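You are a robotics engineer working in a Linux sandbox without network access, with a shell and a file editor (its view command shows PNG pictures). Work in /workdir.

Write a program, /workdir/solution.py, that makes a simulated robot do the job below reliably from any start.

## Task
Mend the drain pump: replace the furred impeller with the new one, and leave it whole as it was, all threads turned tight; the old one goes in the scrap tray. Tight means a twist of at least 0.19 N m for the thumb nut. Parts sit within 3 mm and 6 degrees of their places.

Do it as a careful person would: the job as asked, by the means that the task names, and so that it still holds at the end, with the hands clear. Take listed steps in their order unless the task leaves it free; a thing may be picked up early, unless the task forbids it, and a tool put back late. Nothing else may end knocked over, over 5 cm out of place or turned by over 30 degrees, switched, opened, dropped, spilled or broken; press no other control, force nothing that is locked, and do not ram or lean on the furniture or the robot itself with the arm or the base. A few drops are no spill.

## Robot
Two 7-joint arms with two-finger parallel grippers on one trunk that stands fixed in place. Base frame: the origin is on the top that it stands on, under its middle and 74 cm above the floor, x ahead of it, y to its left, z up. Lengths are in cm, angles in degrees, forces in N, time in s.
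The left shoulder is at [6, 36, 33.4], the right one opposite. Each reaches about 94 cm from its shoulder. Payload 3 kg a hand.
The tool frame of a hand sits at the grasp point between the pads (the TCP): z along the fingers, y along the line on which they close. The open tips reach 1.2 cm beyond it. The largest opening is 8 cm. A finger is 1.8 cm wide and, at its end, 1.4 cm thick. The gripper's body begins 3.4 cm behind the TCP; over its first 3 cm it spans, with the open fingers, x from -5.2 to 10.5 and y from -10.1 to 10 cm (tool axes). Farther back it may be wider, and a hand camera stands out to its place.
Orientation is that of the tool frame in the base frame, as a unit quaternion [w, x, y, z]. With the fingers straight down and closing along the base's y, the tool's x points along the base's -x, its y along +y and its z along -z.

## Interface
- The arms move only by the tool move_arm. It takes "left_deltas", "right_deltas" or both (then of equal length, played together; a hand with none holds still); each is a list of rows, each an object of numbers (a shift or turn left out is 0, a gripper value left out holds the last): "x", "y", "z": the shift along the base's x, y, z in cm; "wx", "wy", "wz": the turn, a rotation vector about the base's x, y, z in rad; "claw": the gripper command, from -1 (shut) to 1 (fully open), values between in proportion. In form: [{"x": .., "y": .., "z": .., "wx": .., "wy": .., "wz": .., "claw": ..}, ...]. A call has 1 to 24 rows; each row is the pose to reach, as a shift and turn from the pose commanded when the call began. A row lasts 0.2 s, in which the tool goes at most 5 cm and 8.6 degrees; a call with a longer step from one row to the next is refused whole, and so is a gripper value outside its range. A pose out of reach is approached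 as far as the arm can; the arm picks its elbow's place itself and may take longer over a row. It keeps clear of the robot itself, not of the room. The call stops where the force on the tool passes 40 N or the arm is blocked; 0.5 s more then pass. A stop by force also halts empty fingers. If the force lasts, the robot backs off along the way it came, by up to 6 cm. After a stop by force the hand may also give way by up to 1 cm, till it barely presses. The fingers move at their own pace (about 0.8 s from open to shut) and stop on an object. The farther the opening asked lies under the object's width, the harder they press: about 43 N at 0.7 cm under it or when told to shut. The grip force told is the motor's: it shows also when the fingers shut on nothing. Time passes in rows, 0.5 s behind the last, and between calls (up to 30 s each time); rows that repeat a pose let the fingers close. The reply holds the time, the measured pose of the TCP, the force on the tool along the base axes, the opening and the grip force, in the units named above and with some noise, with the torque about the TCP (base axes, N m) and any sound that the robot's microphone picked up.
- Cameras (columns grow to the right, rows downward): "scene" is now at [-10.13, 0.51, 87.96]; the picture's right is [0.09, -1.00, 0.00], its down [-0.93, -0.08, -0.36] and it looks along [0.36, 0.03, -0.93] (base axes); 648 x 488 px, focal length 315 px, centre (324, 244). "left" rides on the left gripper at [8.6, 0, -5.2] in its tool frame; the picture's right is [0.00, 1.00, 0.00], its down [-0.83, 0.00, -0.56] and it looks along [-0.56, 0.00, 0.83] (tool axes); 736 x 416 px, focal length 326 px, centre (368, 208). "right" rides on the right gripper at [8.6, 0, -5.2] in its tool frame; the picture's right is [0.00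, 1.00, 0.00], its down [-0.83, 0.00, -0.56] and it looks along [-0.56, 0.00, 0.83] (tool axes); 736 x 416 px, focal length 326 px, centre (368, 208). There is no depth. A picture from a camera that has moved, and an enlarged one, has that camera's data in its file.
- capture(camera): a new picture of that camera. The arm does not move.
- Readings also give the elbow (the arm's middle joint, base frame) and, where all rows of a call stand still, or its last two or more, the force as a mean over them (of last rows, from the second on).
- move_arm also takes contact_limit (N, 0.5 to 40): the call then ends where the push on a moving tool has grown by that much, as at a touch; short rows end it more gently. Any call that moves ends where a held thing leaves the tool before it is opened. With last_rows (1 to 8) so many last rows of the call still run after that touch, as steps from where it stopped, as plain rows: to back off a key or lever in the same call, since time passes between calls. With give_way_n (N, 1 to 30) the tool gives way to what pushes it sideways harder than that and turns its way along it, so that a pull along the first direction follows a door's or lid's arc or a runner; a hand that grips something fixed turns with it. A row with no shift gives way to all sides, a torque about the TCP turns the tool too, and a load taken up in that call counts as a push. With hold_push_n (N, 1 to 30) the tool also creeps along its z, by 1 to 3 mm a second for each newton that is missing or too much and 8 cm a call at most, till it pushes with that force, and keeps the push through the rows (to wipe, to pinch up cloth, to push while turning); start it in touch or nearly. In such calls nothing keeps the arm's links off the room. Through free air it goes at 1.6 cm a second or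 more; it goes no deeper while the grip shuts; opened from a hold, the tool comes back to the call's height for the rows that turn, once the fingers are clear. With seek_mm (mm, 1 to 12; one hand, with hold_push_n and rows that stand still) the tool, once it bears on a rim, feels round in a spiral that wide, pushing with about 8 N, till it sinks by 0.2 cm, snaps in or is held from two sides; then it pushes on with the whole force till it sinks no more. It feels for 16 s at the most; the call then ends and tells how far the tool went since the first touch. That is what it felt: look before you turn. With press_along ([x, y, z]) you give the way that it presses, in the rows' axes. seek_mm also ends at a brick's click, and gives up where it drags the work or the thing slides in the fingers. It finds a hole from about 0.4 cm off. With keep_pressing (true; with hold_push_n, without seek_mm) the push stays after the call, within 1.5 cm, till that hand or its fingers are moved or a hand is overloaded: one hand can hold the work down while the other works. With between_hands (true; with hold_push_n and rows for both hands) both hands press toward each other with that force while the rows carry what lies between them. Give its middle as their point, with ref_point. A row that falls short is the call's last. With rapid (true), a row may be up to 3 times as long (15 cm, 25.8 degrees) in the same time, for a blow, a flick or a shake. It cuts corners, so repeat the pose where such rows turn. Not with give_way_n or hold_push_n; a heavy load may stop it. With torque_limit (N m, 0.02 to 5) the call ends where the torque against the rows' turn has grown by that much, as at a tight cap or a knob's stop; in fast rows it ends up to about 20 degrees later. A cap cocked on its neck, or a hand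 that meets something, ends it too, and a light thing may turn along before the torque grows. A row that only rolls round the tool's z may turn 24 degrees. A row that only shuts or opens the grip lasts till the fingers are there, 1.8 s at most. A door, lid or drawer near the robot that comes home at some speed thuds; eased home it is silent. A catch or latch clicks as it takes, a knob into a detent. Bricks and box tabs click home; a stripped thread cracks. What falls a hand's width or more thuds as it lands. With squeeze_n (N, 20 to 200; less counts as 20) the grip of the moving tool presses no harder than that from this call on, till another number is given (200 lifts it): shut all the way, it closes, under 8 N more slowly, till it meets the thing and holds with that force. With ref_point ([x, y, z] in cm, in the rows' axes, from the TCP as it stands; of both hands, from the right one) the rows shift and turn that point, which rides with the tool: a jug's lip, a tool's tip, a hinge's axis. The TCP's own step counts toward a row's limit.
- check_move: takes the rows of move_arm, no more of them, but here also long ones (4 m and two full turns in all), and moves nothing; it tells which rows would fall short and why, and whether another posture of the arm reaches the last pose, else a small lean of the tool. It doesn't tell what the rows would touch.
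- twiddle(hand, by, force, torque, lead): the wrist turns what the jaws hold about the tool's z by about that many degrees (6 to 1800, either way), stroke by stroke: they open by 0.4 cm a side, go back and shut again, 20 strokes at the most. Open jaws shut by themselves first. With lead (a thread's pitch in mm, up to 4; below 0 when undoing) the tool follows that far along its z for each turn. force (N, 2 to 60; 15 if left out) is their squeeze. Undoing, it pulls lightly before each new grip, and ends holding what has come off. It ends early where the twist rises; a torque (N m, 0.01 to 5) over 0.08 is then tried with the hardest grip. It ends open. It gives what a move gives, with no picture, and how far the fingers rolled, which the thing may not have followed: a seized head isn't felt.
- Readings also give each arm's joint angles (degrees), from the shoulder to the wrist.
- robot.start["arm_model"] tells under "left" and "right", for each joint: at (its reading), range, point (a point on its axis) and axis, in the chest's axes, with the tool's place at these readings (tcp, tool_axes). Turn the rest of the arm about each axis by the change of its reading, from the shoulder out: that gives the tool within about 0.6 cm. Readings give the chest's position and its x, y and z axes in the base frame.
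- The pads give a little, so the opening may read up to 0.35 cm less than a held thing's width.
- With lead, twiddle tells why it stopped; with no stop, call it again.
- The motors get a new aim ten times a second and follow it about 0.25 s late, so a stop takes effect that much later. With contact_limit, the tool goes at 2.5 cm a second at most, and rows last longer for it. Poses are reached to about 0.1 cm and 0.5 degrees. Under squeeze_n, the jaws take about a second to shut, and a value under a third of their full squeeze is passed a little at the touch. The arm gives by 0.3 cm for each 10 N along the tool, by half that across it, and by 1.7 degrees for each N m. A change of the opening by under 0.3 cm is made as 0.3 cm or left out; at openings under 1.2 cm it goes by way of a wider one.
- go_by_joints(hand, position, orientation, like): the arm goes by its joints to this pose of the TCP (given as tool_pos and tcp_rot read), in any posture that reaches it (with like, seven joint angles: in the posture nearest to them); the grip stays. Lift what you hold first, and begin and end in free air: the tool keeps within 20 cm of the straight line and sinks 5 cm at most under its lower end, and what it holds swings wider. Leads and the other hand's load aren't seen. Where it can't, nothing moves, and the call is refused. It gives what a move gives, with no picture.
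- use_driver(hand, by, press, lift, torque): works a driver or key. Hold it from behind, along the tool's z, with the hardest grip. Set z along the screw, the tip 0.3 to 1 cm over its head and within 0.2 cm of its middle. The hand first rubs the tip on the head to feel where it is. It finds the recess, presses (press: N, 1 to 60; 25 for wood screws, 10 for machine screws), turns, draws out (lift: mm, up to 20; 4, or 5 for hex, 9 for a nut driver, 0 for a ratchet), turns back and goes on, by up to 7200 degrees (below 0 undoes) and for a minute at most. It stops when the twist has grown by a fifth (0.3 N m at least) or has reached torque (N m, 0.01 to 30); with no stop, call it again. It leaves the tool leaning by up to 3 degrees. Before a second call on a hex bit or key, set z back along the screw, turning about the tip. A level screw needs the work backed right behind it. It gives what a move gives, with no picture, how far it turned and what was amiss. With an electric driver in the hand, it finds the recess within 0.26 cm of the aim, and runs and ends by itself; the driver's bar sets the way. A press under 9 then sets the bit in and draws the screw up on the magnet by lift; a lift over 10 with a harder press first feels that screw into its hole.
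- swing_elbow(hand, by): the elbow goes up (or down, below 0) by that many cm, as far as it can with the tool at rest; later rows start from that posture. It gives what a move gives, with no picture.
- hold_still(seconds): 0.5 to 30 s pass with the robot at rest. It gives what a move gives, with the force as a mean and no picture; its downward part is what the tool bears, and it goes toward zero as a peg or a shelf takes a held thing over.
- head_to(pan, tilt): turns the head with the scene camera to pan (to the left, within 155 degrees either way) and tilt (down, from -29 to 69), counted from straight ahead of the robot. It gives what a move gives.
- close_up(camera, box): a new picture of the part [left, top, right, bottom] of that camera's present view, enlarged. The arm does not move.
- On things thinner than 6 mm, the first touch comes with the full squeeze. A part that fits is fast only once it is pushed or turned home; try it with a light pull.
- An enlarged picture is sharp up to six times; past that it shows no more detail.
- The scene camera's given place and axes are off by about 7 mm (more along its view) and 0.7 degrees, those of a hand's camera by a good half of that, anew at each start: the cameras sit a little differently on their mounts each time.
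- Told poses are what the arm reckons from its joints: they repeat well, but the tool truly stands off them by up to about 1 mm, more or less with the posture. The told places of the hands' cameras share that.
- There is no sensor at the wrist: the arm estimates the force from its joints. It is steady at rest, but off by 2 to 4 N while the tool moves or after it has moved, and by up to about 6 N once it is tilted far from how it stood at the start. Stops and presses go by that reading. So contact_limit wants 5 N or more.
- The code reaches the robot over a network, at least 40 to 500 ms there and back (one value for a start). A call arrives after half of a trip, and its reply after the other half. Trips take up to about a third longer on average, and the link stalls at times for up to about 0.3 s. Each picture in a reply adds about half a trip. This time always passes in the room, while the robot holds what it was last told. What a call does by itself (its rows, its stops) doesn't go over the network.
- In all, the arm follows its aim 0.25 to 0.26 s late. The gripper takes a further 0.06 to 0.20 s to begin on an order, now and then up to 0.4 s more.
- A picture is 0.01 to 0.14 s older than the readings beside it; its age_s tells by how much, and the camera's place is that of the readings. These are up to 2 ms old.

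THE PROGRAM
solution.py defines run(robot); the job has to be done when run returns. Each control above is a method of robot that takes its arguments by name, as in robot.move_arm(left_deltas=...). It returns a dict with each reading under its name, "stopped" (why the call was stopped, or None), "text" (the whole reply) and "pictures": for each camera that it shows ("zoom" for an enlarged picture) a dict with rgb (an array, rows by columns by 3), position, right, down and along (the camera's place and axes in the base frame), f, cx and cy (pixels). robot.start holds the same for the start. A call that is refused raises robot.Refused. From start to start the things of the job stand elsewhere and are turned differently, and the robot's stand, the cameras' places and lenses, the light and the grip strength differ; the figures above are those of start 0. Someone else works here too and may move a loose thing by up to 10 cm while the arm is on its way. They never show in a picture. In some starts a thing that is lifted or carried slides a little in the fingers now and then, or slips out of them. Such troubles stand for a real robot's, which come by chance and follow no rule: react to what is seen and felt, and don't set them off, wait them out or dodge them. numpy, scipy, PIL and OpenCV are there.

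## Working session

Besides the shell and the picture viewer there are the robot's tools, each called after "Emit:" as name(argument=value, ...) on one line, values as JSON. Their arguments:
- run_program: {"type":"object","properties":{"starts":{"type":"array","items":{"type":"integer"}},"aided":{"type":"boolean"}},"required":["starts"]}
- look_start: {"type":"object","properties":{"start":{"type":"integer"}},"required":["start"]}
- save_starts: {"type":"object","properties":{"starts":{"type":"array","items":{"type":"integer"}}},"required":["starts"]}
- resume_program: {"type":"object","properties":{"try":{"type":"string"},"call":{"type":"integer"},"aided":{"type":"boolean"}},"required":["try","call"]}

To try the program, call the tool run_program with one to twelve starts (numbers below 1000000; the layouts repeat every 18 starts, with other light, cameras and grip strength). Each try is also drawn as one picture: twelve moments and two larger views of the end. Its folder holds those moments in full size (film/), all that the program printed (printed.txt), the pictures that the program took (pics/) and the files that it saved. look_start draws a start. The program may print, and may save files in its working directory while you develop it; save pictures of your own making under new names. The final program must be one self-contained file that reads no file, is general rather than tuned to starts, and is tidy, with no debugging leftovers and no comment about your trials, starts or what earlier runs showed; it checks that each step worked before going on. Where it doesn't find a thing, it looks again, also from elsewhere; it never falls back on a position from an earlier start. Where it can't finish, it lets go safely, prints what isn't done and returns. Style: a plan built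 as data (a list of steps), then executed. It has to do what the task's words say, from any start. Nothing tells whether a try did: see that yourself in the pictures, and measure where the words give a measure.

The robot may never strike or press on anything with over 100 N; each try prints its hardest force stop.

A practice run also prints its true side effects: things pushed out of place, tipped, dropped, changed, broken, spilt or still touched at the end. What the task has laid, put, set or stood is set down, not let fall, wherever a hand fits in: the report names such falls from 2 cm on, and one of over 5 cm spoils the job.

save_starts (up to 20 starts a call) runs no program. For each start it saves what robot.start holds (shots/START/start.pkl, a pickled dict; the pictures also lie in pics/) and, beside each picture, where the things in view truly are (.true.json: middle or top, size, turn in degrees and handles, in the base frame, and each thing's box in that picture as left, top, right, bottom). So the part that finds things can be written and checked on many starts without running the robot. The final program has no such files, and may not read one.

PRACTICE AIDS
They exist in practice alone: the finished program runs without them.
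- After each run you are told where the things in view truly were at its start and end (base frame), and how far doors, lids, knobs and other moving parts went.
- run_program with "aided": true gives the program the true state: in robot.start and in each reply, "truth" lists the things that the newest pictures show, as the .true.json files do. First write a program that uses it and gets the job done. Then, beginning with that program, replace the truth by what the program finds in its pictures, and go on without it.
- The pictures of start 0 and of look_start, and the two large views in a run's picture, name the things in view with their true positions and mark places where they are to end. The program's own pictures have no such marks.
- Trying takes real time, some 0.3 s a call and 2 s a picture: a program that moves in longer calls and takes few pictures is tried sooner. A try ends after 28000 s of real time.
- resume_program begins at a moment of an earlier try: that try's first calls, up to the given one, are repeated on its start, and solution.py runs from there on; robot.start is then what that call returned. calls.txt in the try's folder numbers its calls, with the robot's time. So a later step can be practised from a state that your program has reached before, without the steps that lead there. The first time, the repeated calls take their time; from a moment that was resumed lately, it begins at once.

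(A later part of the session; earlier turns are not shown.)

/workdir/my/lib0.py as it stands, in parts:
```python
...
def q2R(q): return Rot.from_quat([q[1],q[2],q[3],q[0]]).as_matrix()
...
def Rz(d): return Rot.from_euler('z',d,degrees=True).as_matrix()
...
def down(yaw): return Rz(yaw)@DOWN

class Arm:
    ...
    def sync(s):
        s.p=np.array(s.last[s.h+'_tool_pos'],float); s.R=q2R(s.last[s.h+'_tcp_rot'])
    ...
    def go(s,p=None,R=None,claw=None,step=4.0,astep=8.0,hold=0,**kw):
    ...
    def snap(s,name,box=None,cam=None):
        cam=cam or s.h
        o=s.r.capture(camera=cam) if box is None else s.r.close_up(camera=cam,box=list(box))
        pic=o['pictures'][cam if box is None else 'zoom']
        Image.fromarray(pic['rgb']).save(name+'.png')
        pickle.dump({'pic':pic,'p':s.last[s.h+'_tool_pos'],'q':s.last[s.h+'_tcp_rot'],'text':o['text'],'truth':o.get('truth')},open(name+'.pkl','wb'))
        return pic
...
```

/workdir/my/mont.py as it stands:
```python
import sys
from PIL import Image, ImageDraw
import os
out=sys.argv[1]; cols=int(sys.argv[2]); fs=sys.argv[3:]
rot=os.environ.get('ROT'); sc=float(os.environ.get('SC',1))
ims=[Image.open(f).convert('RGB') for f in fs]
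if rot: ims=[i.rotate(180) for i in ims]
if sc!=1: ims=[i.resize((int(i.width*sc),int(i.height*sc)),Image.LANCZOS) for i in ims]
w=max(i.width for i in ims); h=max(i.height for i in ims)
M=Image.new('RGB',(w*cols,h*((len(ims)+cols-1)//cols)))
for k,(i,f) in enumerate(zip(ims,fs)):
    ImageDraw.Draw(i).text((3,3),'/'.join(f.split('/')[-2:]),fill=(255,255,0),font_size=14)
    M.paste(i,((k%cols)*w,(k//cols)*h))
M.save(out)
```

View /workdir/my/v.png

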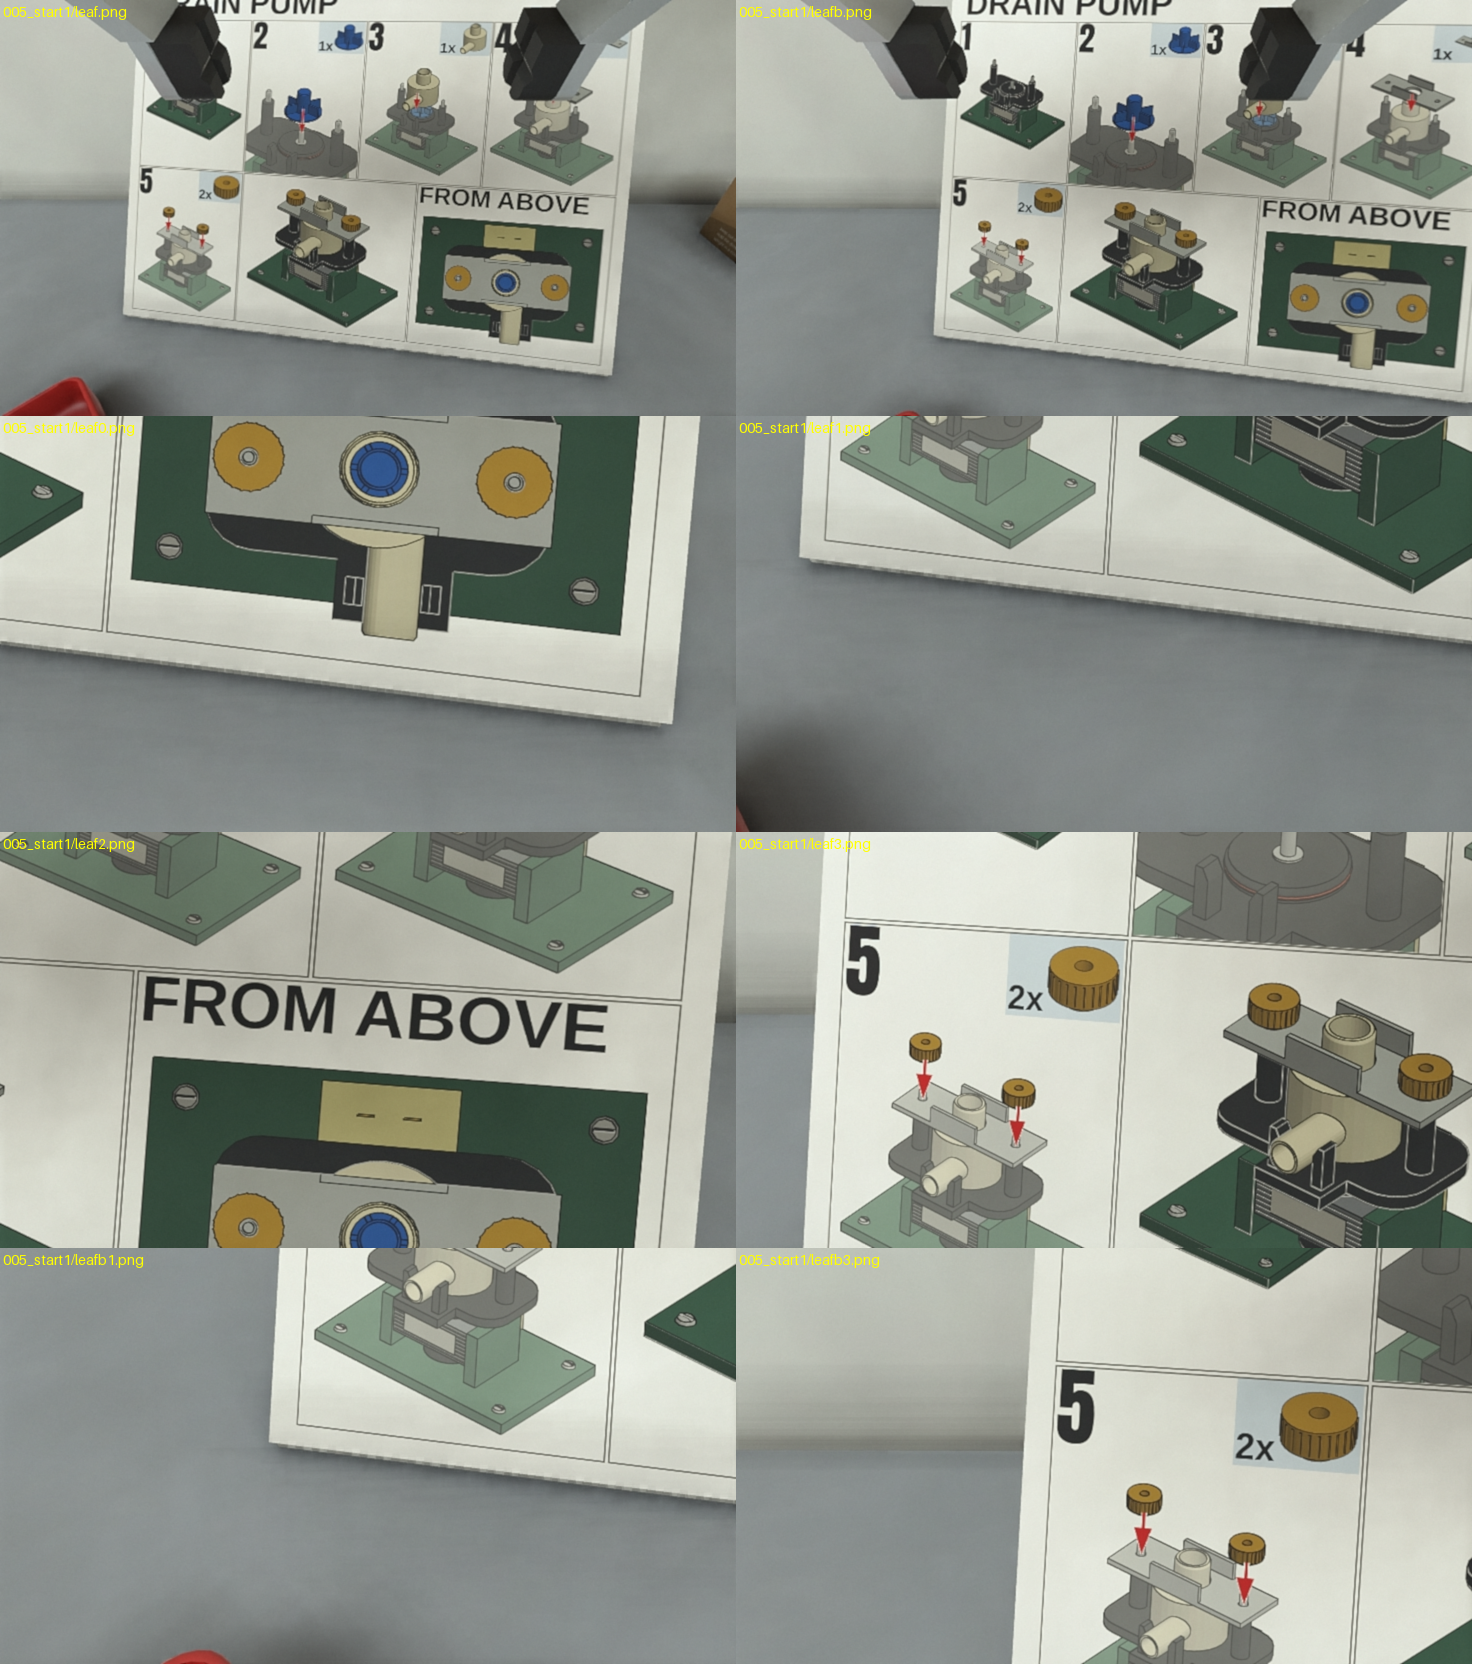

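View /workdir/my/v2.png

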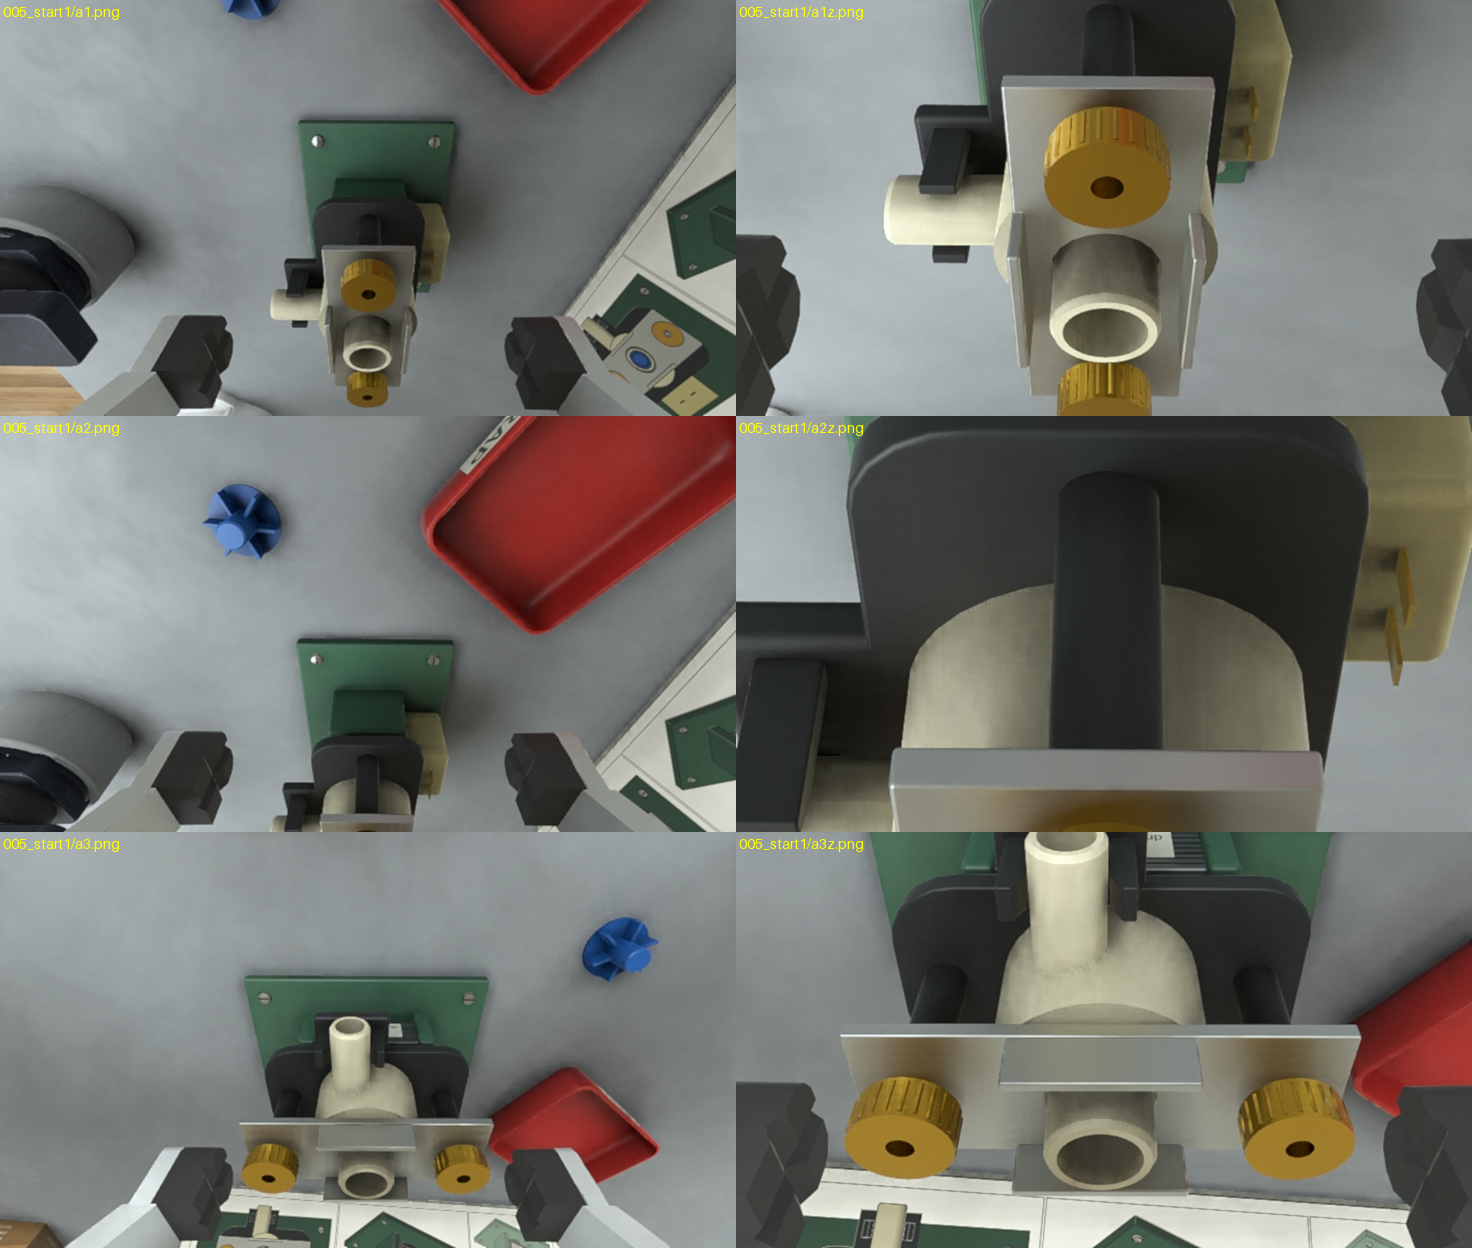

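```bash
cd /workdir; cat >> my/lib0.py <<'EOF'
def brief(o,h='left',tag=''):
    keep=[l for l in o['text'].split('\n') if not l.startswith(('right_' if h=='left' else 'left_','chest',h+'_elbow','head'))]
    print('--',tag,' | '.join(keep).replace(h+'_',''))
def claw(w): return float(np.clip(w/4-1,-1,1))
EOF
cat my/lib0.py > solution.py; cat >> solution.py <<'EOF'

def run(robot):
    L=Arm(robot,'left'); R=Arm(robot,'right')
    R.go([45,-40,40])
    L.go([30,20,36])
    L.go([26,6.6,18],down(-90),claw=claw(3.6),hold=2)
    L.snap('f0',[200,280,536,416])
    brief(L.go([26,6.6,12.5],step=2,hold=2),tag='down')
    L.snap('n0'); L.snap('n0z',[200,230,536,416])
    brief(L.go(claw=-1,squeeze_n=20,hold=5),tag='grip')
    L.snap('n1z',[200,230,536,416])
    for k in range(3):
        o=robot.twiddle(hand='left',by=-720,force=20,torque=0.6,lead=-1.0); L.last=o; L.sync()
        brief(o,tag='tw'); print(o.keys())
        L.snap('t%d'%k,[200,230,536,416])
        if o['left_gripper_force']>3: break
    brief(L.go(L.p+[0,0,3],step=1,hold=2),tag='up')
    L.snap('u'); L.snap('uz',[200,230,536,416])
EOF
```

```text
(no output)
```

Emit:
run_program(starts=[1], aided=true)

```text
start 1: the program ran to its end; ended at 116 s after 16 calls; force stops 1, the hardest at 42 N; side effects: dp nut0 is still touched; picture: runs/006_start1/film.png
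truly, at the start (base frame, cm): new impeller middle [19.0, 18.6, 1.3], turned -126.0 degrees; pump housing middle [24.4, 2.0, 9.9], turned -90.0 degrees; clamp plate middle [26.0, 2.0, 11.6], turned -90.0 degrees; thumb nut middle [26.0, 6.6, 11.8], turned -90.0 degrees; thumb nut middle [26.0, -2.6, 11.8], turned -90.0 degrees; scrap tray top [36.2, 20.7, 0.4], turned -129.0 degrees; drain pump leaflet middle [58.0, 2.8, 13.3], turned -97.0 degrees
truly, at the end (base frame, cm): new impeller middle [19.0, 18.6, 1.3], turned -126.0 degrees; pump housing middle [24.4, 2.0, 9.9], turned -90.0 degrees; clamp plate middle [26.0, 2.0, 11.6], turned -89.0 degrees; thumb nut middle [26.0, 6.6, 12.0], turned 134.0 degrees; thumb nut middle [26.0, -2.6, 11.8], turned -89.0 degrees; furred impeller middle [26.0, 2.0, 9.0], turned -90.0 degrees; scrap tray top [36.2, 20.7, 0.4], turned -129.0 degrees; scrap tray middle [36.2, 20.7, 1.5], turned -129.0 degrees; drain pump leaflet middle [58.0, 2.8, 13.3], turned -97.0 degrees; pump spares box middle [59.0, -48.0, 6.0], turned -99.0 degrees
 contact_force: [-0.5, 1.9, -0.6] | mean force: [0.15, 1.49, -0.98] | ft_torque: [-0.15, -0.07, 0.08] | width: 2.38 | gripper_force: 20.3 | joint angles: [32.0, -6.8, 25.8, 164.1, 7.3, 22.4, -39.0] | left joints allow a turn about the tool's z of: [170.0, -200.0]
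-- tw time: 86.0 | tool_pos: [25.98, 6.56, 12.71] | tcp_rot: [0.004, -0.703, 0.711, 0.003] | contact_force: [-0.6, -1.1, -2.2] | mean force: [-0.59, -1.16, -1.98] | ft_torque: [0.09, 0.0, -0.08] | width: 7.99 | gripper_force: 0.0 | joint angles: [-10.3, -18.3, 75.2, 161.9, 38.3, 28.8, 118.8] | fingers rolled: -541.0 | strokes: 5
dict_keys(['stopped', 'text', 'time', 'left_tool_pos', 'left_tcp_rot', 'left_contact_force', 'left_mean force', 'left_ft_torque', 'left_width', 'left_gripper_force', 'left_joint angles', 'left_elbow', 'right_tool_pos', 'right_tcp_rot', 'right_contact_force', 'right_mean force', 'right_ft_torque', 'right_width', 'right_gripper_force', 'right_joint angles', 'right_elbow', 'chest position', 'chest axes', 'fingers rolled', 'strokes', 'truth', 'pictures'])
-- tw time: 114.0 | tool_pos: [25.95, 6.82, 12.77] | tcp_rot: [0.006, -0.701, 0.713, 0.006] | contact_force: [0.0, -0.9, -1.0] | ft_torque: [0.06, 0.06, 0.06] | width: 2.45 | gripper_force: 18.5 | joint angles: [-10.5, -19.5, 75.5, 161.9, 39.3, 30.0, 117.6] | fingers rolled: -44.0 | strokes: 3 | stopped: the arm has no room for the strokes
dict_keys(['stopped', 'text', 'time', 'left_tool_pos', 'left_tcp_rot', 'left_contact_force', 'left_ft_torque', 'left_width', 'left_gripper_force', 'left_joint angles', 'left_elbow', 'right_tool_pos', 'right_tcp_rot', 'right_contact_force', 'right_ft_torque', 'right_width', 'right_gripper_force', 'right_joint angles', 'right_elbow', 'chest position', 'chest axes', 'fingers rolled', 'strokes', 'truth', 'pictures'])
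STOPPED stopped in row 3 (left hand): the force on the tool passed its limit at 42 N (the readings are from after the stop); the commanded pose is now the measured one
-- up time: 115.3 | tool_pos: [25.97, 6.89, 13.16] | tcp_rot: [0.006, -0.7, 0.714, 0.006] | contact_force: [-0.9, 0.5, -1.0] | ft_torque: [0.09, 0.05, -0.11] | width: 2.41 | gripper_force: 18.8 | joint angles: [-9.0, -20.6, 74.0, 161.9, 39.7, 31.1, 117.1] | left joints allow a turn about the tool's z of: [350.0, -20.0] | stops so far: 1, the hardest at 42 N | stopped in row 3 (left hand): the force on the tool passed its limit at 42 N (the readings are from after the stop); the commanded pose is now the measured one
```

```bash
cd /workdir; d=runs/006_start1; cat $d/printed.txt | cut -c1-420 | head -3; cat $d/calls.txt; python3 my/mont.py my/v.png 2 $d/f0.png $d/n0.png $d/n0z.png $d/n1z.png $d/t0.png $d/t1.png
```

```text
-- down time: 10.1 | tool_pos: [25.98, 6.56, 12.44] | tcp_rot: [-0.002, 0.705, 0.709, 0.002] | contact_force: [1.0, 1.4, -2.2] | mean force: [1.08, 0.78, -2.07] | ft_torque: [-0.02, 0.0, 0.1] | width: 3.64 | gripper_force: 0.0 | joint angles: [31.9, -6.8, 25.8, 164.1, 7.2, 22.4, -38.8] | left joints allow a turn about the tool's z of: [170.0, -200.0]
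-- grip time: 13.4 | tool_pos: [25.97, 6.55, 12.45] | tcp_rot: [-0.002, 0.707, 0.708, 0.002] | contact_force: [-0.5, 1.9, -0.6] | mean force: [0.15, 1.49, -0.98] | ft_torque: [-0.15, -0.07, 0.08] | width: 2.38 | gripper_force: 20.3 | joint angles: [32.0, -6.8, 25.8, 164.1, 7.3, 22.4, -39.0] | left joints allow a turn about the tool's z of: [170.0, -200.0]
-- tw time: 86.0 | tool_pos: [25.98, 6.56, 12.71] | tcp_rot: [0.004, -0.703, 0.711, 0.003] | contact_force: [-0.6, -1.1, -2.2] | mean force: [-0.59, -1.16, -1.98] | ft_torque: [0.09, 0.0, -0.08] | width: 7.99 | gripper_force: 0.0 | joint angles: [-10.3, -18.3, 75.2, 161.9, 38.3, 28.8, 118.8] | fingers rolled: -541.0 | strokes: 5
1 2.3 s move_arm
2 4.9 s move_arm
3 8.3 s move_arm
4 8.4 s close_up
5 10.1 s move_arm
6 10.2 s capture
7 10.5 s close_up
8 13.4 s move_arm
9 13.5 s close_up
10 86.0 s twiddle
11 86.1 s close_up
12 114.0 s twiddle
13 114.1 s close_up
14 115.3 s move_arm
15 115.4 s capture
16 115.7 s close_up
```

View /workdir/my/v.png

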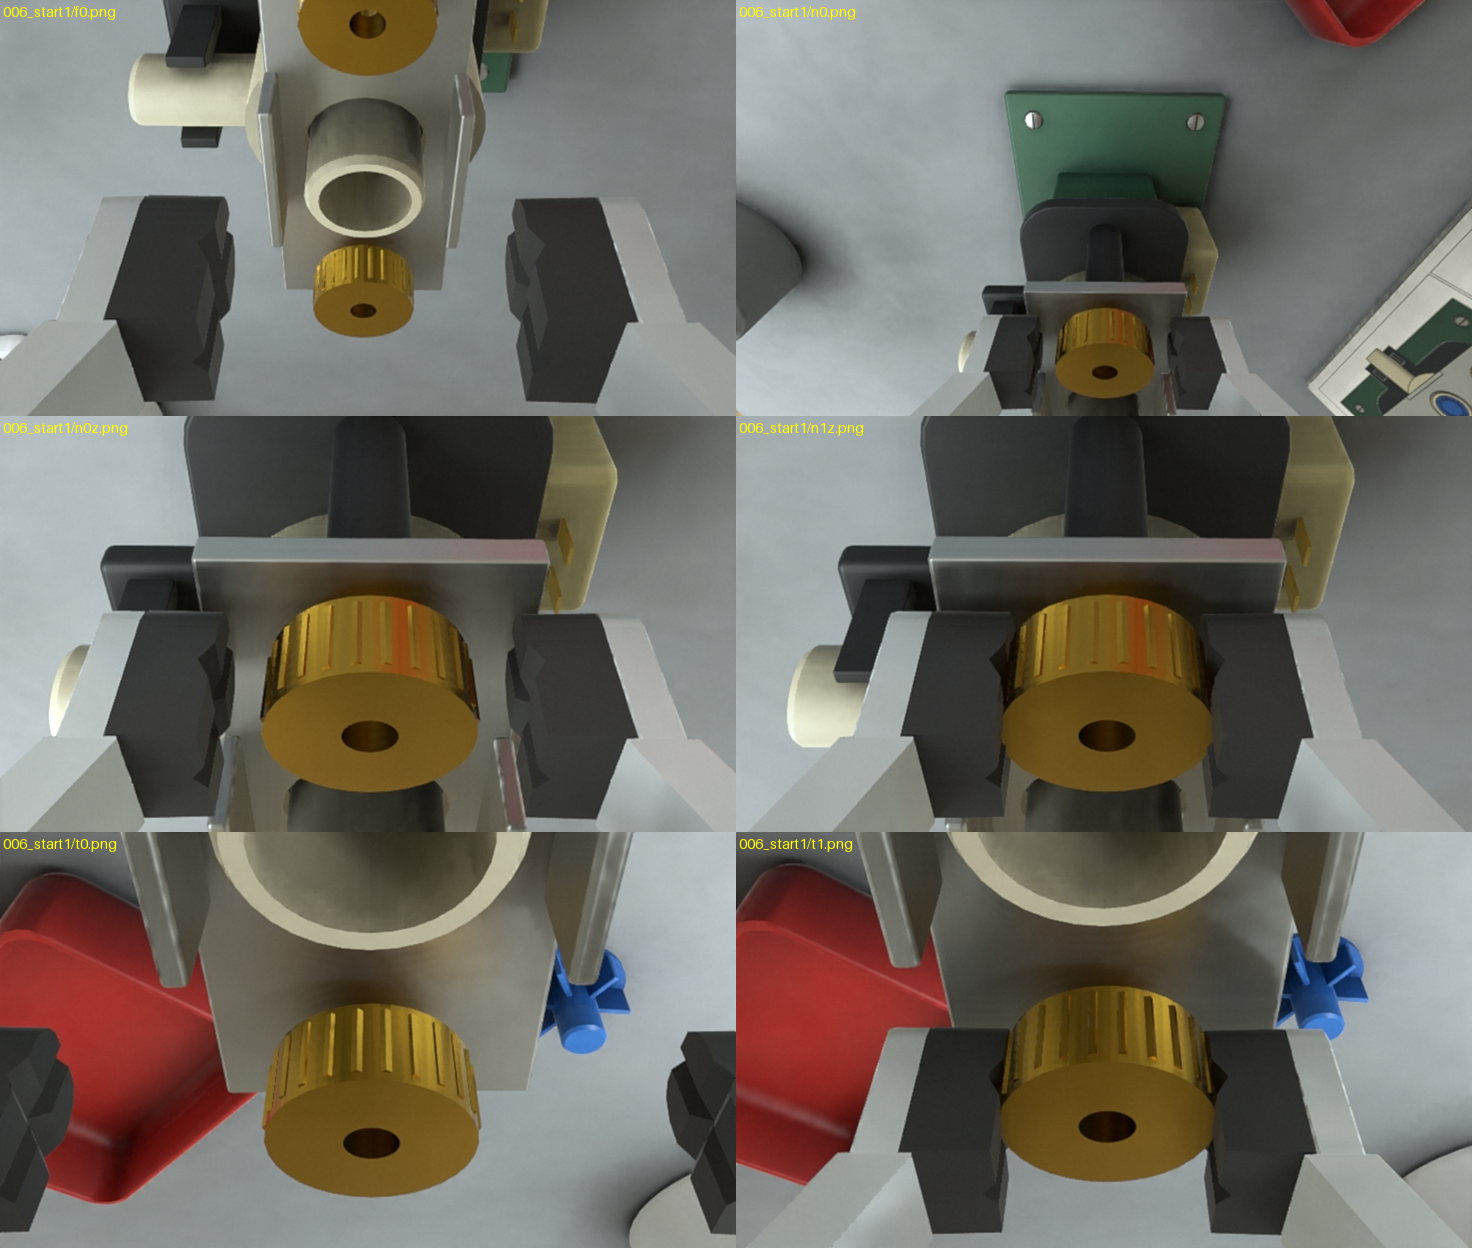

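View /workdir/runs/006_start1/film.png

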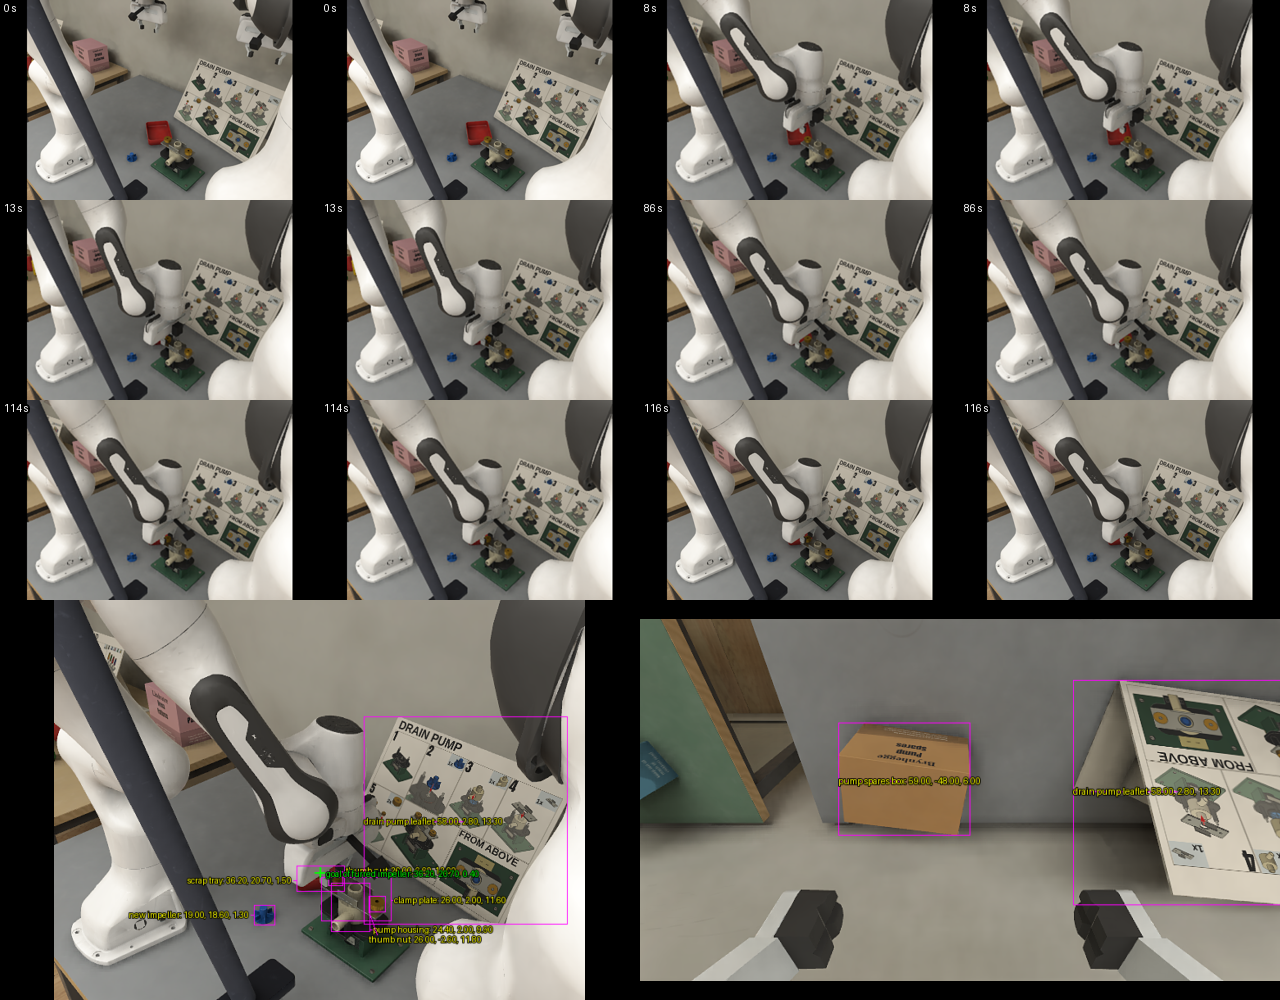

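```bash
cd /workdir; cat >> my/lib0.py <<'EOF'
def b2(o,h='right',tag=''):
    f=o.get(h+'_mean force',o[h+'_contact_force']); R=q2R(o[h+'_tcp_rot'])
    print(tag,'t',o['time'],'p',o[h+'_tool_pos'],'yaw %.1f'%np.degrees(np.arctan2(-R[1,0],-R[0,0])),'F',f,'T',o[h+'_ft_torque'],'w',o[h+'_width'],'g',o[h+'_gripper_force'],'j7',o[h+'_joint angles'][6],o['stopped'] or '',o.get('sound',''),[l for l in o['text'].split('\n') if 'hear' in l or 'sound' in l or 'micro' in l])
def roll(A,deg,dz=0,step=20,hold=0,**kw):
    n=max(1,math.ceil(abs(deg)/step))
    rows=[dict(wz=float(np.radians(deg*i/n)),z=float(dz*i/n)) for i in range(1,n+1)]
    o=A.rows(rows+[rows[-1]]*hold,**kw)
    if o['stopped']: A.sync()
    else: A.R=Rz(deg)@A.R; A.p=A.p+[0,0,dz]
    return o
EOF
cat my/lib0.py > solution.py; cat >> solution.py <<'EOF'

def run(robot):
    L=Arm(robot,'left'); A=Arm(robot,'right')
    L.go([35,55,45])
    A.go([33,-5,36])
    o=A.go([26,6.6,18],down(0),claw=claw(3.2),hold=2); brief(o,'right')
    roll(A,-30)
    b2(A.go([26,6.6,12.6],step=2,hold=3),tag='down')
    b2(A.go(claw=-1,hold=5),tag='grip')
    for k in range(12):
        b2(roll(A,2,hold=2),tag='r2')
    for k in range(6):
        b2(roll(A,6,hold=2),tag='r6')
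    b2(roll(A,120,0.04,hold=2),tag='r120')
    for k in range(12):
        b2(A.go(claw=claw(3.2)),tag='open')
        roll(A,-180)
        b2(A.go(claw=-1,hold=3,squeeze_n=25),tag='grip')
        b2(roll(A,180,0.05,hold=2),tag='r180')
        z=A.p[2]
        o=A.go(A.p+[0,0,0.25],hold=3); b2(o,tag='pull')
        if o['right_mean force'][2]>-4.0: print('free?')
        if k%2: A.snap('t%d'%k,[200,230,536,416])
        if o['right_tool_pos'][2]>z+0.2 and o['right_mean force'][2]>-3.0: break
        A.go(A.p-[0,0,0.25])
    b2(A.go(A.p+[0,0,3],step=1,hold=2,contact_limit=8),tag='up')
    A.snap('u'); A.snap('uz',[200,230,536,416])
EOF
```

```text
(no output)
```

Emit:
run_program(starts=[1], aided=true)

```text
start 1: the program ran to its end; ended at 165 s after 105 calls; force stops 0; side effects: dp nut0 is still touched; picture: runs/007_start1/film.png
truly, at the start (base frame, cm): new impeller middle [19.0, 18.6, 1.3], turned -126.0 degrees; pump housing middle [24.4, 2.0, 9.9], turned -90.0 degrees; clamp plate middle [26.0, 2.0, 11.6], turned -90.0 degrees; thumb nut middle [26.0, 6.6, 11.8], turned -90.0 degrees; thumb nut middle [26.0, -2.6, 11.8], turned -90.0 degrees; scrap tray top [36.2, 20.7, 0.4], turned -129.0 degrees; drain pump leaflet middle [58.0, 2.8, 13.3], turned -97.0 degrees
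truly, at the end (base frame, cm): new impeller middle [19.0, 18.6, 1.3], turned -126.0 degrees; pump housing middle [24.4, 2.0, 9.9], turned -90.0 degrees; clamp plate middle [26.0, 2.0, 11.6], turned -89.0 degrees; thumb nut middle [25.9, 6.6, 15.7], turned 94.0 degrees; thumb nut middle [26.0, -2.6, 11.8], turned -90.0 degrees; scrap tray top [36.2, 20.7, 0.4], turned -129.0 degrees; scrap tray middle [36.2, 20.7, 1.5], turned -129.0 degrees; drain pump leaflet middle [58.0, 2.8, 13.3], turned -97.0 degrees
2.38 g 24.2 j7 -70.9   []
open t 110.9 p [26.03, 6.59, 12.96] yaw 150.0 F [1.09, -1.44, -1.82] T [0.36, 0.06, 0.01] w 3.16 g 0.1 j7 -70.8   []
grip t 115.3 p [25.96, 6.66, 13.01] yaw -29.9 F [0.4, -0.52, 0.76] T [0.18, -0.1, 0.02] w 2.38 g 23.3 j7 100.6   []
r180 t 118.1 p [26.06, 6.56, 13.05] yaw 150.2 F [2.89, -3.97, -0.57] T [0.24, 0.02, -0.07] w 2.38 g 23.7 j7 -71.3   []
pull t 119.5 p [26.06, 6.56, 13.05] yaw 150.2 F [3.85, -1.73, -6.83] T [0.23, 0.03, -0.09] w 2.38 g 23.6 j7 -71.4   []
open t 121.8 p [25.99, 6.61, 12.98] yaw 150.2 F [1.5, -2.15, 0.48] T [0.2, -0.02, -0.1] w 3.16 g 0.0 j7 -70.8   []
grip t 126.0 p [25.99, 6.62, 13.03] yaw -29.8 F [1.12, -0.39, -0.48] T [0.19, 0.1, 0.03] w 2.38 g 23.9 j7 100.4   []
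r180 t 128.8 p [26.04, 6.58, 13.07] yaw 150.1 F [0.75, -0.83, 0.02] T [0.18, 0.04, 0.07] w 2.38 g 24.1 j7 -71.4   []
pull t 130.2 p [26.04, 6.58, 13.07] yaw 150.0 F [1.39, 1.53, -6.55] T [0.18, 0.07, 0.08] w 2.38 g 23.6 j7 -71.4   []
open t 131.9 p [26.04, 6.58, 13.07] yaw 150.0 F [0.45, -0.5, -0.05] T [0.16, 0.04, 0.05] w 3.16 g 0.1 j7 -71.4   []
grip t 136.1 p [25.95, 6.64, 13.04] yaw -30.1 F [0.03, 0.33, 0.82] T [0.17, -0.04, -0.01] w 2.38 g 23.7 j7 100.0   []
r180 t 138.9 p [26.08, 6.57, 13.08] yaw 150.5 F [2.37, -3.15, 0.94] T [0.05, 0.02, 0.01] w 2.38 g 23.6 j7 -72.4   []
pull t 140.3 p [26.08, 6.57, 13.09] yaw 150.3 F [5.78, 2.83, -8.35] T [0.07, -0.01, -0.01] w 2.38 g 23.5 j7 -72.4   []
open t 142.8 p [26.07, 6.58, 13.08] yaw 150.5 F [0.01, -0.29, 0.69] T [0.12, -0.02, -0.01] w 3.16 g 0.0 j7 -72.6   []
grip t 146.9 p [25.94, 6.66, 13.09] yaw -29.9 F [1.06, -1.51, 0.16] T [0.39, 0.01, -0.07] w 2.38 g 23.6 j7 99.8   []
r180 t 149.7 p [26.07, 6.56, 13.15] yaw 150.2 F [0.56, -3.1, 0.29] T [0.13, -0.1, -0.09] w 2.38 g 23.6 j7 -73.4   []
pull t 151.1 p [26.06, 6.56, 13.16] yaw 150.2 F [3.87, 2.74, -9.74] T [0.15, -0.17, -0.08] w 2.38 g 23.2 j7 -73.3   []
open t 153.4 p [25.97, 6.6, 13.14] yaw 150.0 F [0.27, -0.97, -0.02] T [0.24, 0.0, -0.11] w 3.16 g 0.0 j7 -73.0   []
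grip t 157.6 p [25.99, 6.62, 13.15] yaw -30.1 F [1.62, -1.67, 0.42] T [0.17, 0.07, -0.17] w 2.38 g 23.9 j7 100.1   []
r180 t 160.4 p [26.03, 6.6, 13.19] yaw 149.8 F [0.92, -1.13, 1.2] T [0.32, -0.03, -0.04] w 2.38 g 24.3 j7 -73.4   []
pull t 161.8 p [25.96, 6.61, 13.46] yaw 149.7 F [0.46, -0.96, -0.95] T [0.27, -0.04, -0.07] w 2.38 g 23.7 j7 -73.9   []
free?
up t 164.2 p [25.93, 6.61, 16.45] yaw 149.7 F [-0.29, -0.69, -2.18] T [0.15, -0.02, -0.08] w 2.38 g 23.5 j7 -79.9   []
```

```bash
cd /workdir; cat runs/007*/printed.txt | cut -c1-220
```

```text
--  time: 5.7 | tool_pos: [25.92, 6.57, 17.99] | tcp_rot: [0.0, 0.001, 1.0, 0.001] | contact_force: [-0.6, -1.4, -0.2] | mean force: [-0.48, -1.09, -0.06] | ft_torque: [0.23, -0.12, -0.04] | width: 3.23 | gripper_force: 
down t 8.6 p [25.99, 6.61, 12.57] yaw -30.0 F [0.83, 1.66, 2.17] T [0.1, 0.1, -0.07] w 3.23 g 0.2 j7 102.0   []
grip t 10.6 p [25.99, 6.61, 12.56] yaw -30.0 F [0.26, 0.6, 2.48] T [0.3, -0.01, -0.05] w 2.35 g 41.0 j7 102.0   []
r2 t 11.7 p [25.99, 6.61, 12.56] yaw -28.1 F [-1.0, 0.53, 2.2] T [-0.06, -0.04, -0.18] w 2.35 g 41.2 j7 100.1   []
r2 t 12.9 p [25.99, 6.61, 12.56] yaw -26.1 F [-1.21, 0.73, 2.59] T [-0.21, 0.01, -0.2] w 2.35 g 41.0 j7 98.2   []
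r2 t 14.1 p [25.99, 6.61, 12.56] yaw -24.3 F [-1.3, 0.43, 2.56] T [0.26, -0.07, -0.14] w 2.35 g 41.1 j7 96.4   []
r2 t 15.3 p [25.99, 6.6, 12.56] yaw -22.3 F [-1.14, -0.66, 2.65] T [-0.14, -0.02, -0.09] w 2.35 g 40.9 j7 94.5   []
r2 t 16.5 p [25.99, 6.6, 12.56] yaw -20.1 F [-0.76, 0.0, 2.33] T [0.26, -0.05, 0.08] w 2.35 g 40.3 j7 92.4   []
r2 t 17.7 p [25.99, 6.6, 12.56] yaw -18.2 F [-0.78, 0.14, 1.7] T [-0.13, -0.02, 0.01] w 2.35 g 41.3 j7 90.5   []
r2 t 18.8 p [25.99, 6.6, 12.56] yaw -15.9 F [-1.12, 0.53, 2.03] T [-0.1, -0.16, 0.08] w 2.35 g 41.3 j7 88.4   []
r2 t 20.0 p [25.99, 6.6, 12.56] yaw -13.9 F [0.12, 0.41, 2.2] T [0.22, 0.12, 0.08] w 2.35 g 40.4 j7 86.4   []
r2 t 21.2 p [25.99, 6.6, 12.56] yaw -11.9 F [0.38, 1.05, 2.0] T [0.15, 0.14, 0.04] w 2.35 g 41.0 j7 84.5   []
r2 t 22.4 p [25.99, 6.6, 12.56] yaw -10.1 F [0.66, 0.82, 2.22] T [0.06, 0.13, 0.12] w 2.35 g 40.9 j7 82.7   []
r2 t 23.6 p [25.99, 6.6, 12.56] yaw -7.9 F [1.85, 0.32, 2.25] T [0.06, 0.21, 0.08] w 2.35 g 41.0 j7 80.6   []
r2 t 24.8 p [25.99, 6.6, 12.56] yaw -6.1 F [1.38, 0.14, 1.69] T [0.1, 0.11, 0.06] w 2.35 g 40.5 j7 78.9   []
r6 t 26.0 p [25.99, 6.6, 12.56] yaw -0.2 F [0.19, -0.52, 1.52] T [0.15, 0.01, 0.11] w 2.35 g 41.6 j7 73.2   []
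r6 t 27.2 p [25.99, 6.59, 12.57] yaw 6.0 F [0.23, -0.9, 2.44] T [0.19, -0.05, 0.06] w 2.35 g 41.0 j7 67.2   []
r6 t 28.4 p [25.99, 6.59, 12.57] yaw 11.9 F [-0.47, -0.26, 2.67] T [0.09, -0.07, 0.08] w 2.35 g 41.1 j7 61.6   []
r6 t 29.6 p [25.99, 6.59, 12.57] yaw 18.2 F [-1.46, -0.14, 1.49] T [0.1, -0.17, 0.01] w 2.35 g 40.9 j7 55.6   []
r6 t 30.8 p [25.99, 6.59, 12.57] yaw 24.0 F [0.49, -1.07, 2.1] T [0.1, -0.06, 0.03] w 2.35 g 41.1 j7 50.0   []
r6 t 31.9 p [25.99, 6.58, 12.57] yaw 29.8 F [-0.48, 0.08, 1.7] T [0.05, -0.08, 0.01] w 2.35 g 41.3 j7 44.5   []
r120 t 34.1 p [26.03, 6.58, 12.61] yaw 150.0 F [2.02, 0.27, 0.07] T [0.07, 0.07, 0.04] w 2.35 g 41.3 j7 -67.8   []
open t 35.1 p [26.03, 6.59, 12.6] yaw 150.0 F [1.97, 0.67, -0.45] T [0.12, 0.16, 0.04] w 3.16 g 0.0 j7 -67.7   []
grip t 39.3 p [25.96, 6.62, 12.65] yaw -30.3 F [0.27, -2.03, -1.69] T [0.41, 0.03, -0.05] w 2.38 g 24.2 j7 101.8   []
r180 t 42.1 p [26.05, 6.59, 12.69] yaw 149.9 F [1.58, -2.01, -0.9] T [0.14, 0.05, -0.07] w 2.38 g 24.6 j7 -68.7   []
pull t 43.5 p [26.04, 6.59, 12.69] yaw 149.9 F [1.76, 1.09, -7.95] T [0.14, -0.03, -0.06] w 2.38 g 24.7 j7 -68.7   []
open t 45.8 p [26.04, 6.59, 12.69] yaw 149.9 F [0.58, -1.28, -1.35] T [0.15, -0.02, -0.06] w 3.16 g 0.1 j7 -68.6   []
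grip t 50.0 p [25.99, 6.63, 12.71] yaw -30.3 F [1.57, 0.79, 0.14] T [0.1, 0.13, 0.05] w 2.38 g 24.5 j7 101.5   []
r180 t 52.8 p [26.05, 6.59, 12.74] yaw 149.9 F [1.3, -2.22, -0.81] T [0.25, 0.02, -0.07] w 2.38 g 24.3 j7 -68.9   []
pull t 54.2 p [26.05, 6.59, 12.74] yaw 149.9 F [1.85, 0.34, -7.85] T [0.32, -0.06, -0.07] w 2.38 g 24.3 j7 -68.9   []
open t 56.3 p [26.05, 6.59, 12.74] yaw 149.9 F [0.65, -1.96, -1.36] T [0.3, -0.03, -0.08] w 3.16 g 0.1 j7 -68.9   []
grip t 60.5 p [25.95, 6.63, 12.79] yaw -30.1 F [-0.46, -0.77, 1.28] T [0.19, -0.04, 0.07] w 2.38 g 24.0 j7 101.4   []
r180 t 63.2 p [26.09, 6.56, 12.82] yaw 150.1 F [0.92, -4.16, 5.03] T [0.11, -0.07, -0.07] w 2.38 g 24.1 j7 -69.6   []
pull t 64.7 p [26.09, 6.56, 12.82] yaw 150.1 F [4.77, 1.95, -5.89] T [0.1, -0.09, -0.06] w 2.38 g 23.9 j7 -69.5   []
open t 67.0 p [25.99, 6.6, 12.79] yaw 150.1 F [1.07, -0.6, 1.62] T [0.06, -0.01, -0.09] w 3.16 g 0.0 j7 -69.3   []
grip t 71.4 p [25.96, 6.64, 12.75] yaw -30.3 F [1.62, -1.42, 0.23] T [0.26, 0.15, -0.09] w 2.38 g 24.1 j7 100.8   []
r180 t 74.2 p [26.05, 6.58, 12.8] yaw 150.3 F [2.34, -2.86, -0.27] T [0.09, -0.07, -0.12] w 2.38 g 23.8 j7 -69.7   []
pull t 75.6 p [26.05, 6.58, 12.8] yaw 150.3 F [4.53, 1.46, -9.6] T [0.14, -0.09, -0.14] w 2.38 g 24.1 j7 -69.7   []
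open t 78.6 p [26.05, 6.58, 12.8] yaw 150.3 F [0.17, 0.5, -0.26] T [0.13, -0.01, -0.13] w 3.16 g 0.1 j7 -69.9   []
grip t 82.8 p [25.94, 6.64, 12.8] yaw -30.0 F [2.24, -0.35, -0.49] T [0.18, 0.06, -0.02] w 2.38 g 24.1 j7 100.5   []
r180 t 85.6 p [26.1, 6.58, 12.85] yaw 150.3 F [2.46, -4.43, 0.19] T [0.27, 0.15, -0.04] w 2.38 g 23.9 j7 -70.1   []
pull t 87.0 p [26.1, 6.58, 12.85] yaw 150.3 F [6.23, 1.67, -10.51] T [0.31, 0.06, -0.06] w 2.38 g 23.4 j7 -70.0   []
open t 89.8 p [26.1, 6.58, 12.85] yaw 150.5 F [0.63, -1.63, 0.19] T [0.27, 0.06, -0.06] w 3.16 g 0.0 j7 -70.2   []
grip t 94.0 p [25.92, 6.65, 12.93] yaw -30.2 F [-0.69, -1.25, -0.5] T [0.25, 0.01, 0.09] w 2.38 g 24.4 j7 100.6   []
r180 t 96.8 p [26.07, 6.56, 12.97] yaw 150.3 F [1.95, -2.06, 1.52] T [0.15, -0.06, 0.0] w 2.38 g 24.2 j7 -70.6   []
pull t 98.2 p [26.07, 6.55, 12.98] yaw 150.5 F [4.15, 1.91, -7.26] T [0.18, -0.06, 0.03] w 2.38 g 24.3 j7 -70.7   []
open t 100.3 p [25.93, 6.6, 12.9] yaw 149.9 F [1.15, -0.76, 0.78] T [0.31, 0.0, 0.01] w 3.16 g 0.0 j7 -70.0   []
grip t 104.5 p [25.97, 6.63, 12.93] yaw -29.9 F [2.23, -0.35, 0.47] T [0.16, 0.09, -0.09] w 2.38 g 23.0 j7 100.4   []
r180 t 107.2 p [26.03, 6.59, 12.96] yaw 150.1 F [1.8, -1.96, -1.6] T [0.31, 0.09, 0.03] w 2.38 g 24.0 j7 -70.9   []
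pull t 108.6 p [26.03, 6.59, 12.96] yaw 150.0 F [2.52, 0.67, -8.07] T [0.36, 0.07, 0.03] w 2.38 g 24.2 j7 -70.9   []
open t 110.9 p [26.03, 6.59, 12.96] yaw 150.0 F [1.09, -1.44, -1.82] T [0.36, 0.06, 0.01] w 3.16 g 0.1 j7 -70.8   []
grip t 115.3 p [25.96, 6.66, 13.01] yaw -29.9 F [0.4, -0.52, 0.76] T [0.18, -0.1, 0.02] w 2.38 g 23.3 j7 100.6   []
r180 t 118.1 p [26.06, 6.56, 13.05] yaw 150.2 F [2.89, -3.97, -0.57] T [0.24, 0.02, -0.07] w 2.38 g 23.7 j7 -71.3   []
pull t 119.5 p [26.06, 6.56, 13.05] yaw 150.2 F [3.85, -1.73, -6.83] T [0.23, 0.03, -0.09] w 2.38 g 23.6 j7 -71.4   []
open t 121.8 p [25.99, 6.61, 12.98] yaw 150.2 F [1.5, -2.15, 0.48] T [0.2, -0.02, -0.1] w 3.16 g 0.0 j7 -70.8   []
grip t 126.0 p [25.99, 6.62, 13.03] yaw -29.8 F [1.12, -0.39, -0.48] T [0.19, 0.1, 0.03] w 2.38 g 23.9 j7 100.4   []
r180 t 128.8 p [26.04, 6.58, 13.07] yaw 150.1 F [0.75, -0.83, 0.02] T [0.18, 0.04, 0.07] w 2.38 g 24.1 j7 -71.4   []
pull t 130.2 p [26.04, 6.58, 13.07] yaw 150.0 F [1.39, 1.53, -6.55] T [0.18, 0.07, 0.08] w 2.38 g 23.6 j7 -71.4   []
open t 131.9 p [26.04, 6.58, 13.07] yaw 150.0 F [0.45, -0.5, -0.05] T [0.16, 0.04, 0.05] w 3.16 g 0.1 j7 -71.4   []
grip t 136.1 p [25.95, 6.64, 13.04] yaw -30.1 F [0.03, 0.33, 0.82] T [0.17, -0.04, -0.01] w 2.38 g 23.7 j7 100.0   []
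r180 t 138.9 p [26.08, 6.57, 13.08] yaw 150.5 F [2.37, -3.15, 0.94] T [0.05, 0.02, 0.01] w 2.38 g 23.6 j7 -72.4   []
pull t 140.3 p [26.08, 6.57, 13.09] yaw 150.3 F [5.78, 2.83, -8.35] T [0.07, -0.01, -0.01] w 2.38 g 23.5 j7 -72.4   []
open t 142.8 p [26.07, 6.58, 13.08] yaw 150.5 F [0.01, -0.29, 0.69] T [0.12, -0.02, -0.01] w 3.16 g 0.0 j7 -72.6   []
grip t 146.9 p [25.94, 6.66, 13.09] yaw -29.9 F [1.06, -1.51, 0.16] T [0.39, 0.01, -0.07] w 2.38 g 23.6 j7 99.8   []
r180 t 149.7 p [26.07, 6.56, 13.15] yaw 150.2 F [0.56, -3.1, 0.29] T [0.13, -0.1, -0.09] w 2.38 g 23.6 j7 -73.4   []
pull t 151.1 p [26.06, 6.56, 13.16] yaw 150.2 F [3.87, 2.74, -9.74] T [0.15, -0.17, -0.08] w 2.38 g 23.2 j7 -73.3   []
open t 153.4 p [25.97, 6.6, 13.14] yaw 150.0 F [0.27, -0.97, -0.02] T [0.24, 0.0, -0.11] w 3.16 g 0.0 j7 -73.0   []
grip t 157.6 p [25.99, 6.62, 13.15] yaw -30.1 F [1.62, -1.67, 0.42] T [0.17, 0.07, -0.17] w 2.38 g 23.9 j7 100.1   []
r180 t 160.4 p [26.03, 6.6, 13.19] yaw 149.8 F [0.92, -1.13, 1.2] T [0.32, -0.03, -0.04] w 2.38 g 24.3 j7 -73.4   []
pull t 161.8 p [25.96, 6.61, 13.46] yaw 149.7 F [0.46, -0.96, -0.95] T [0.27, -0.04, -0.07] w 2.38 g 23.7 j7 -73.9   []
free?
up t 164.2 p [25.93, 6.61, 16.45] yaw 149.7 F [-0.29, -0.69, -2.18] T [0.15, -0.02, -0.08] w 2.38 g 23.5 j7 -79.9   []
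```

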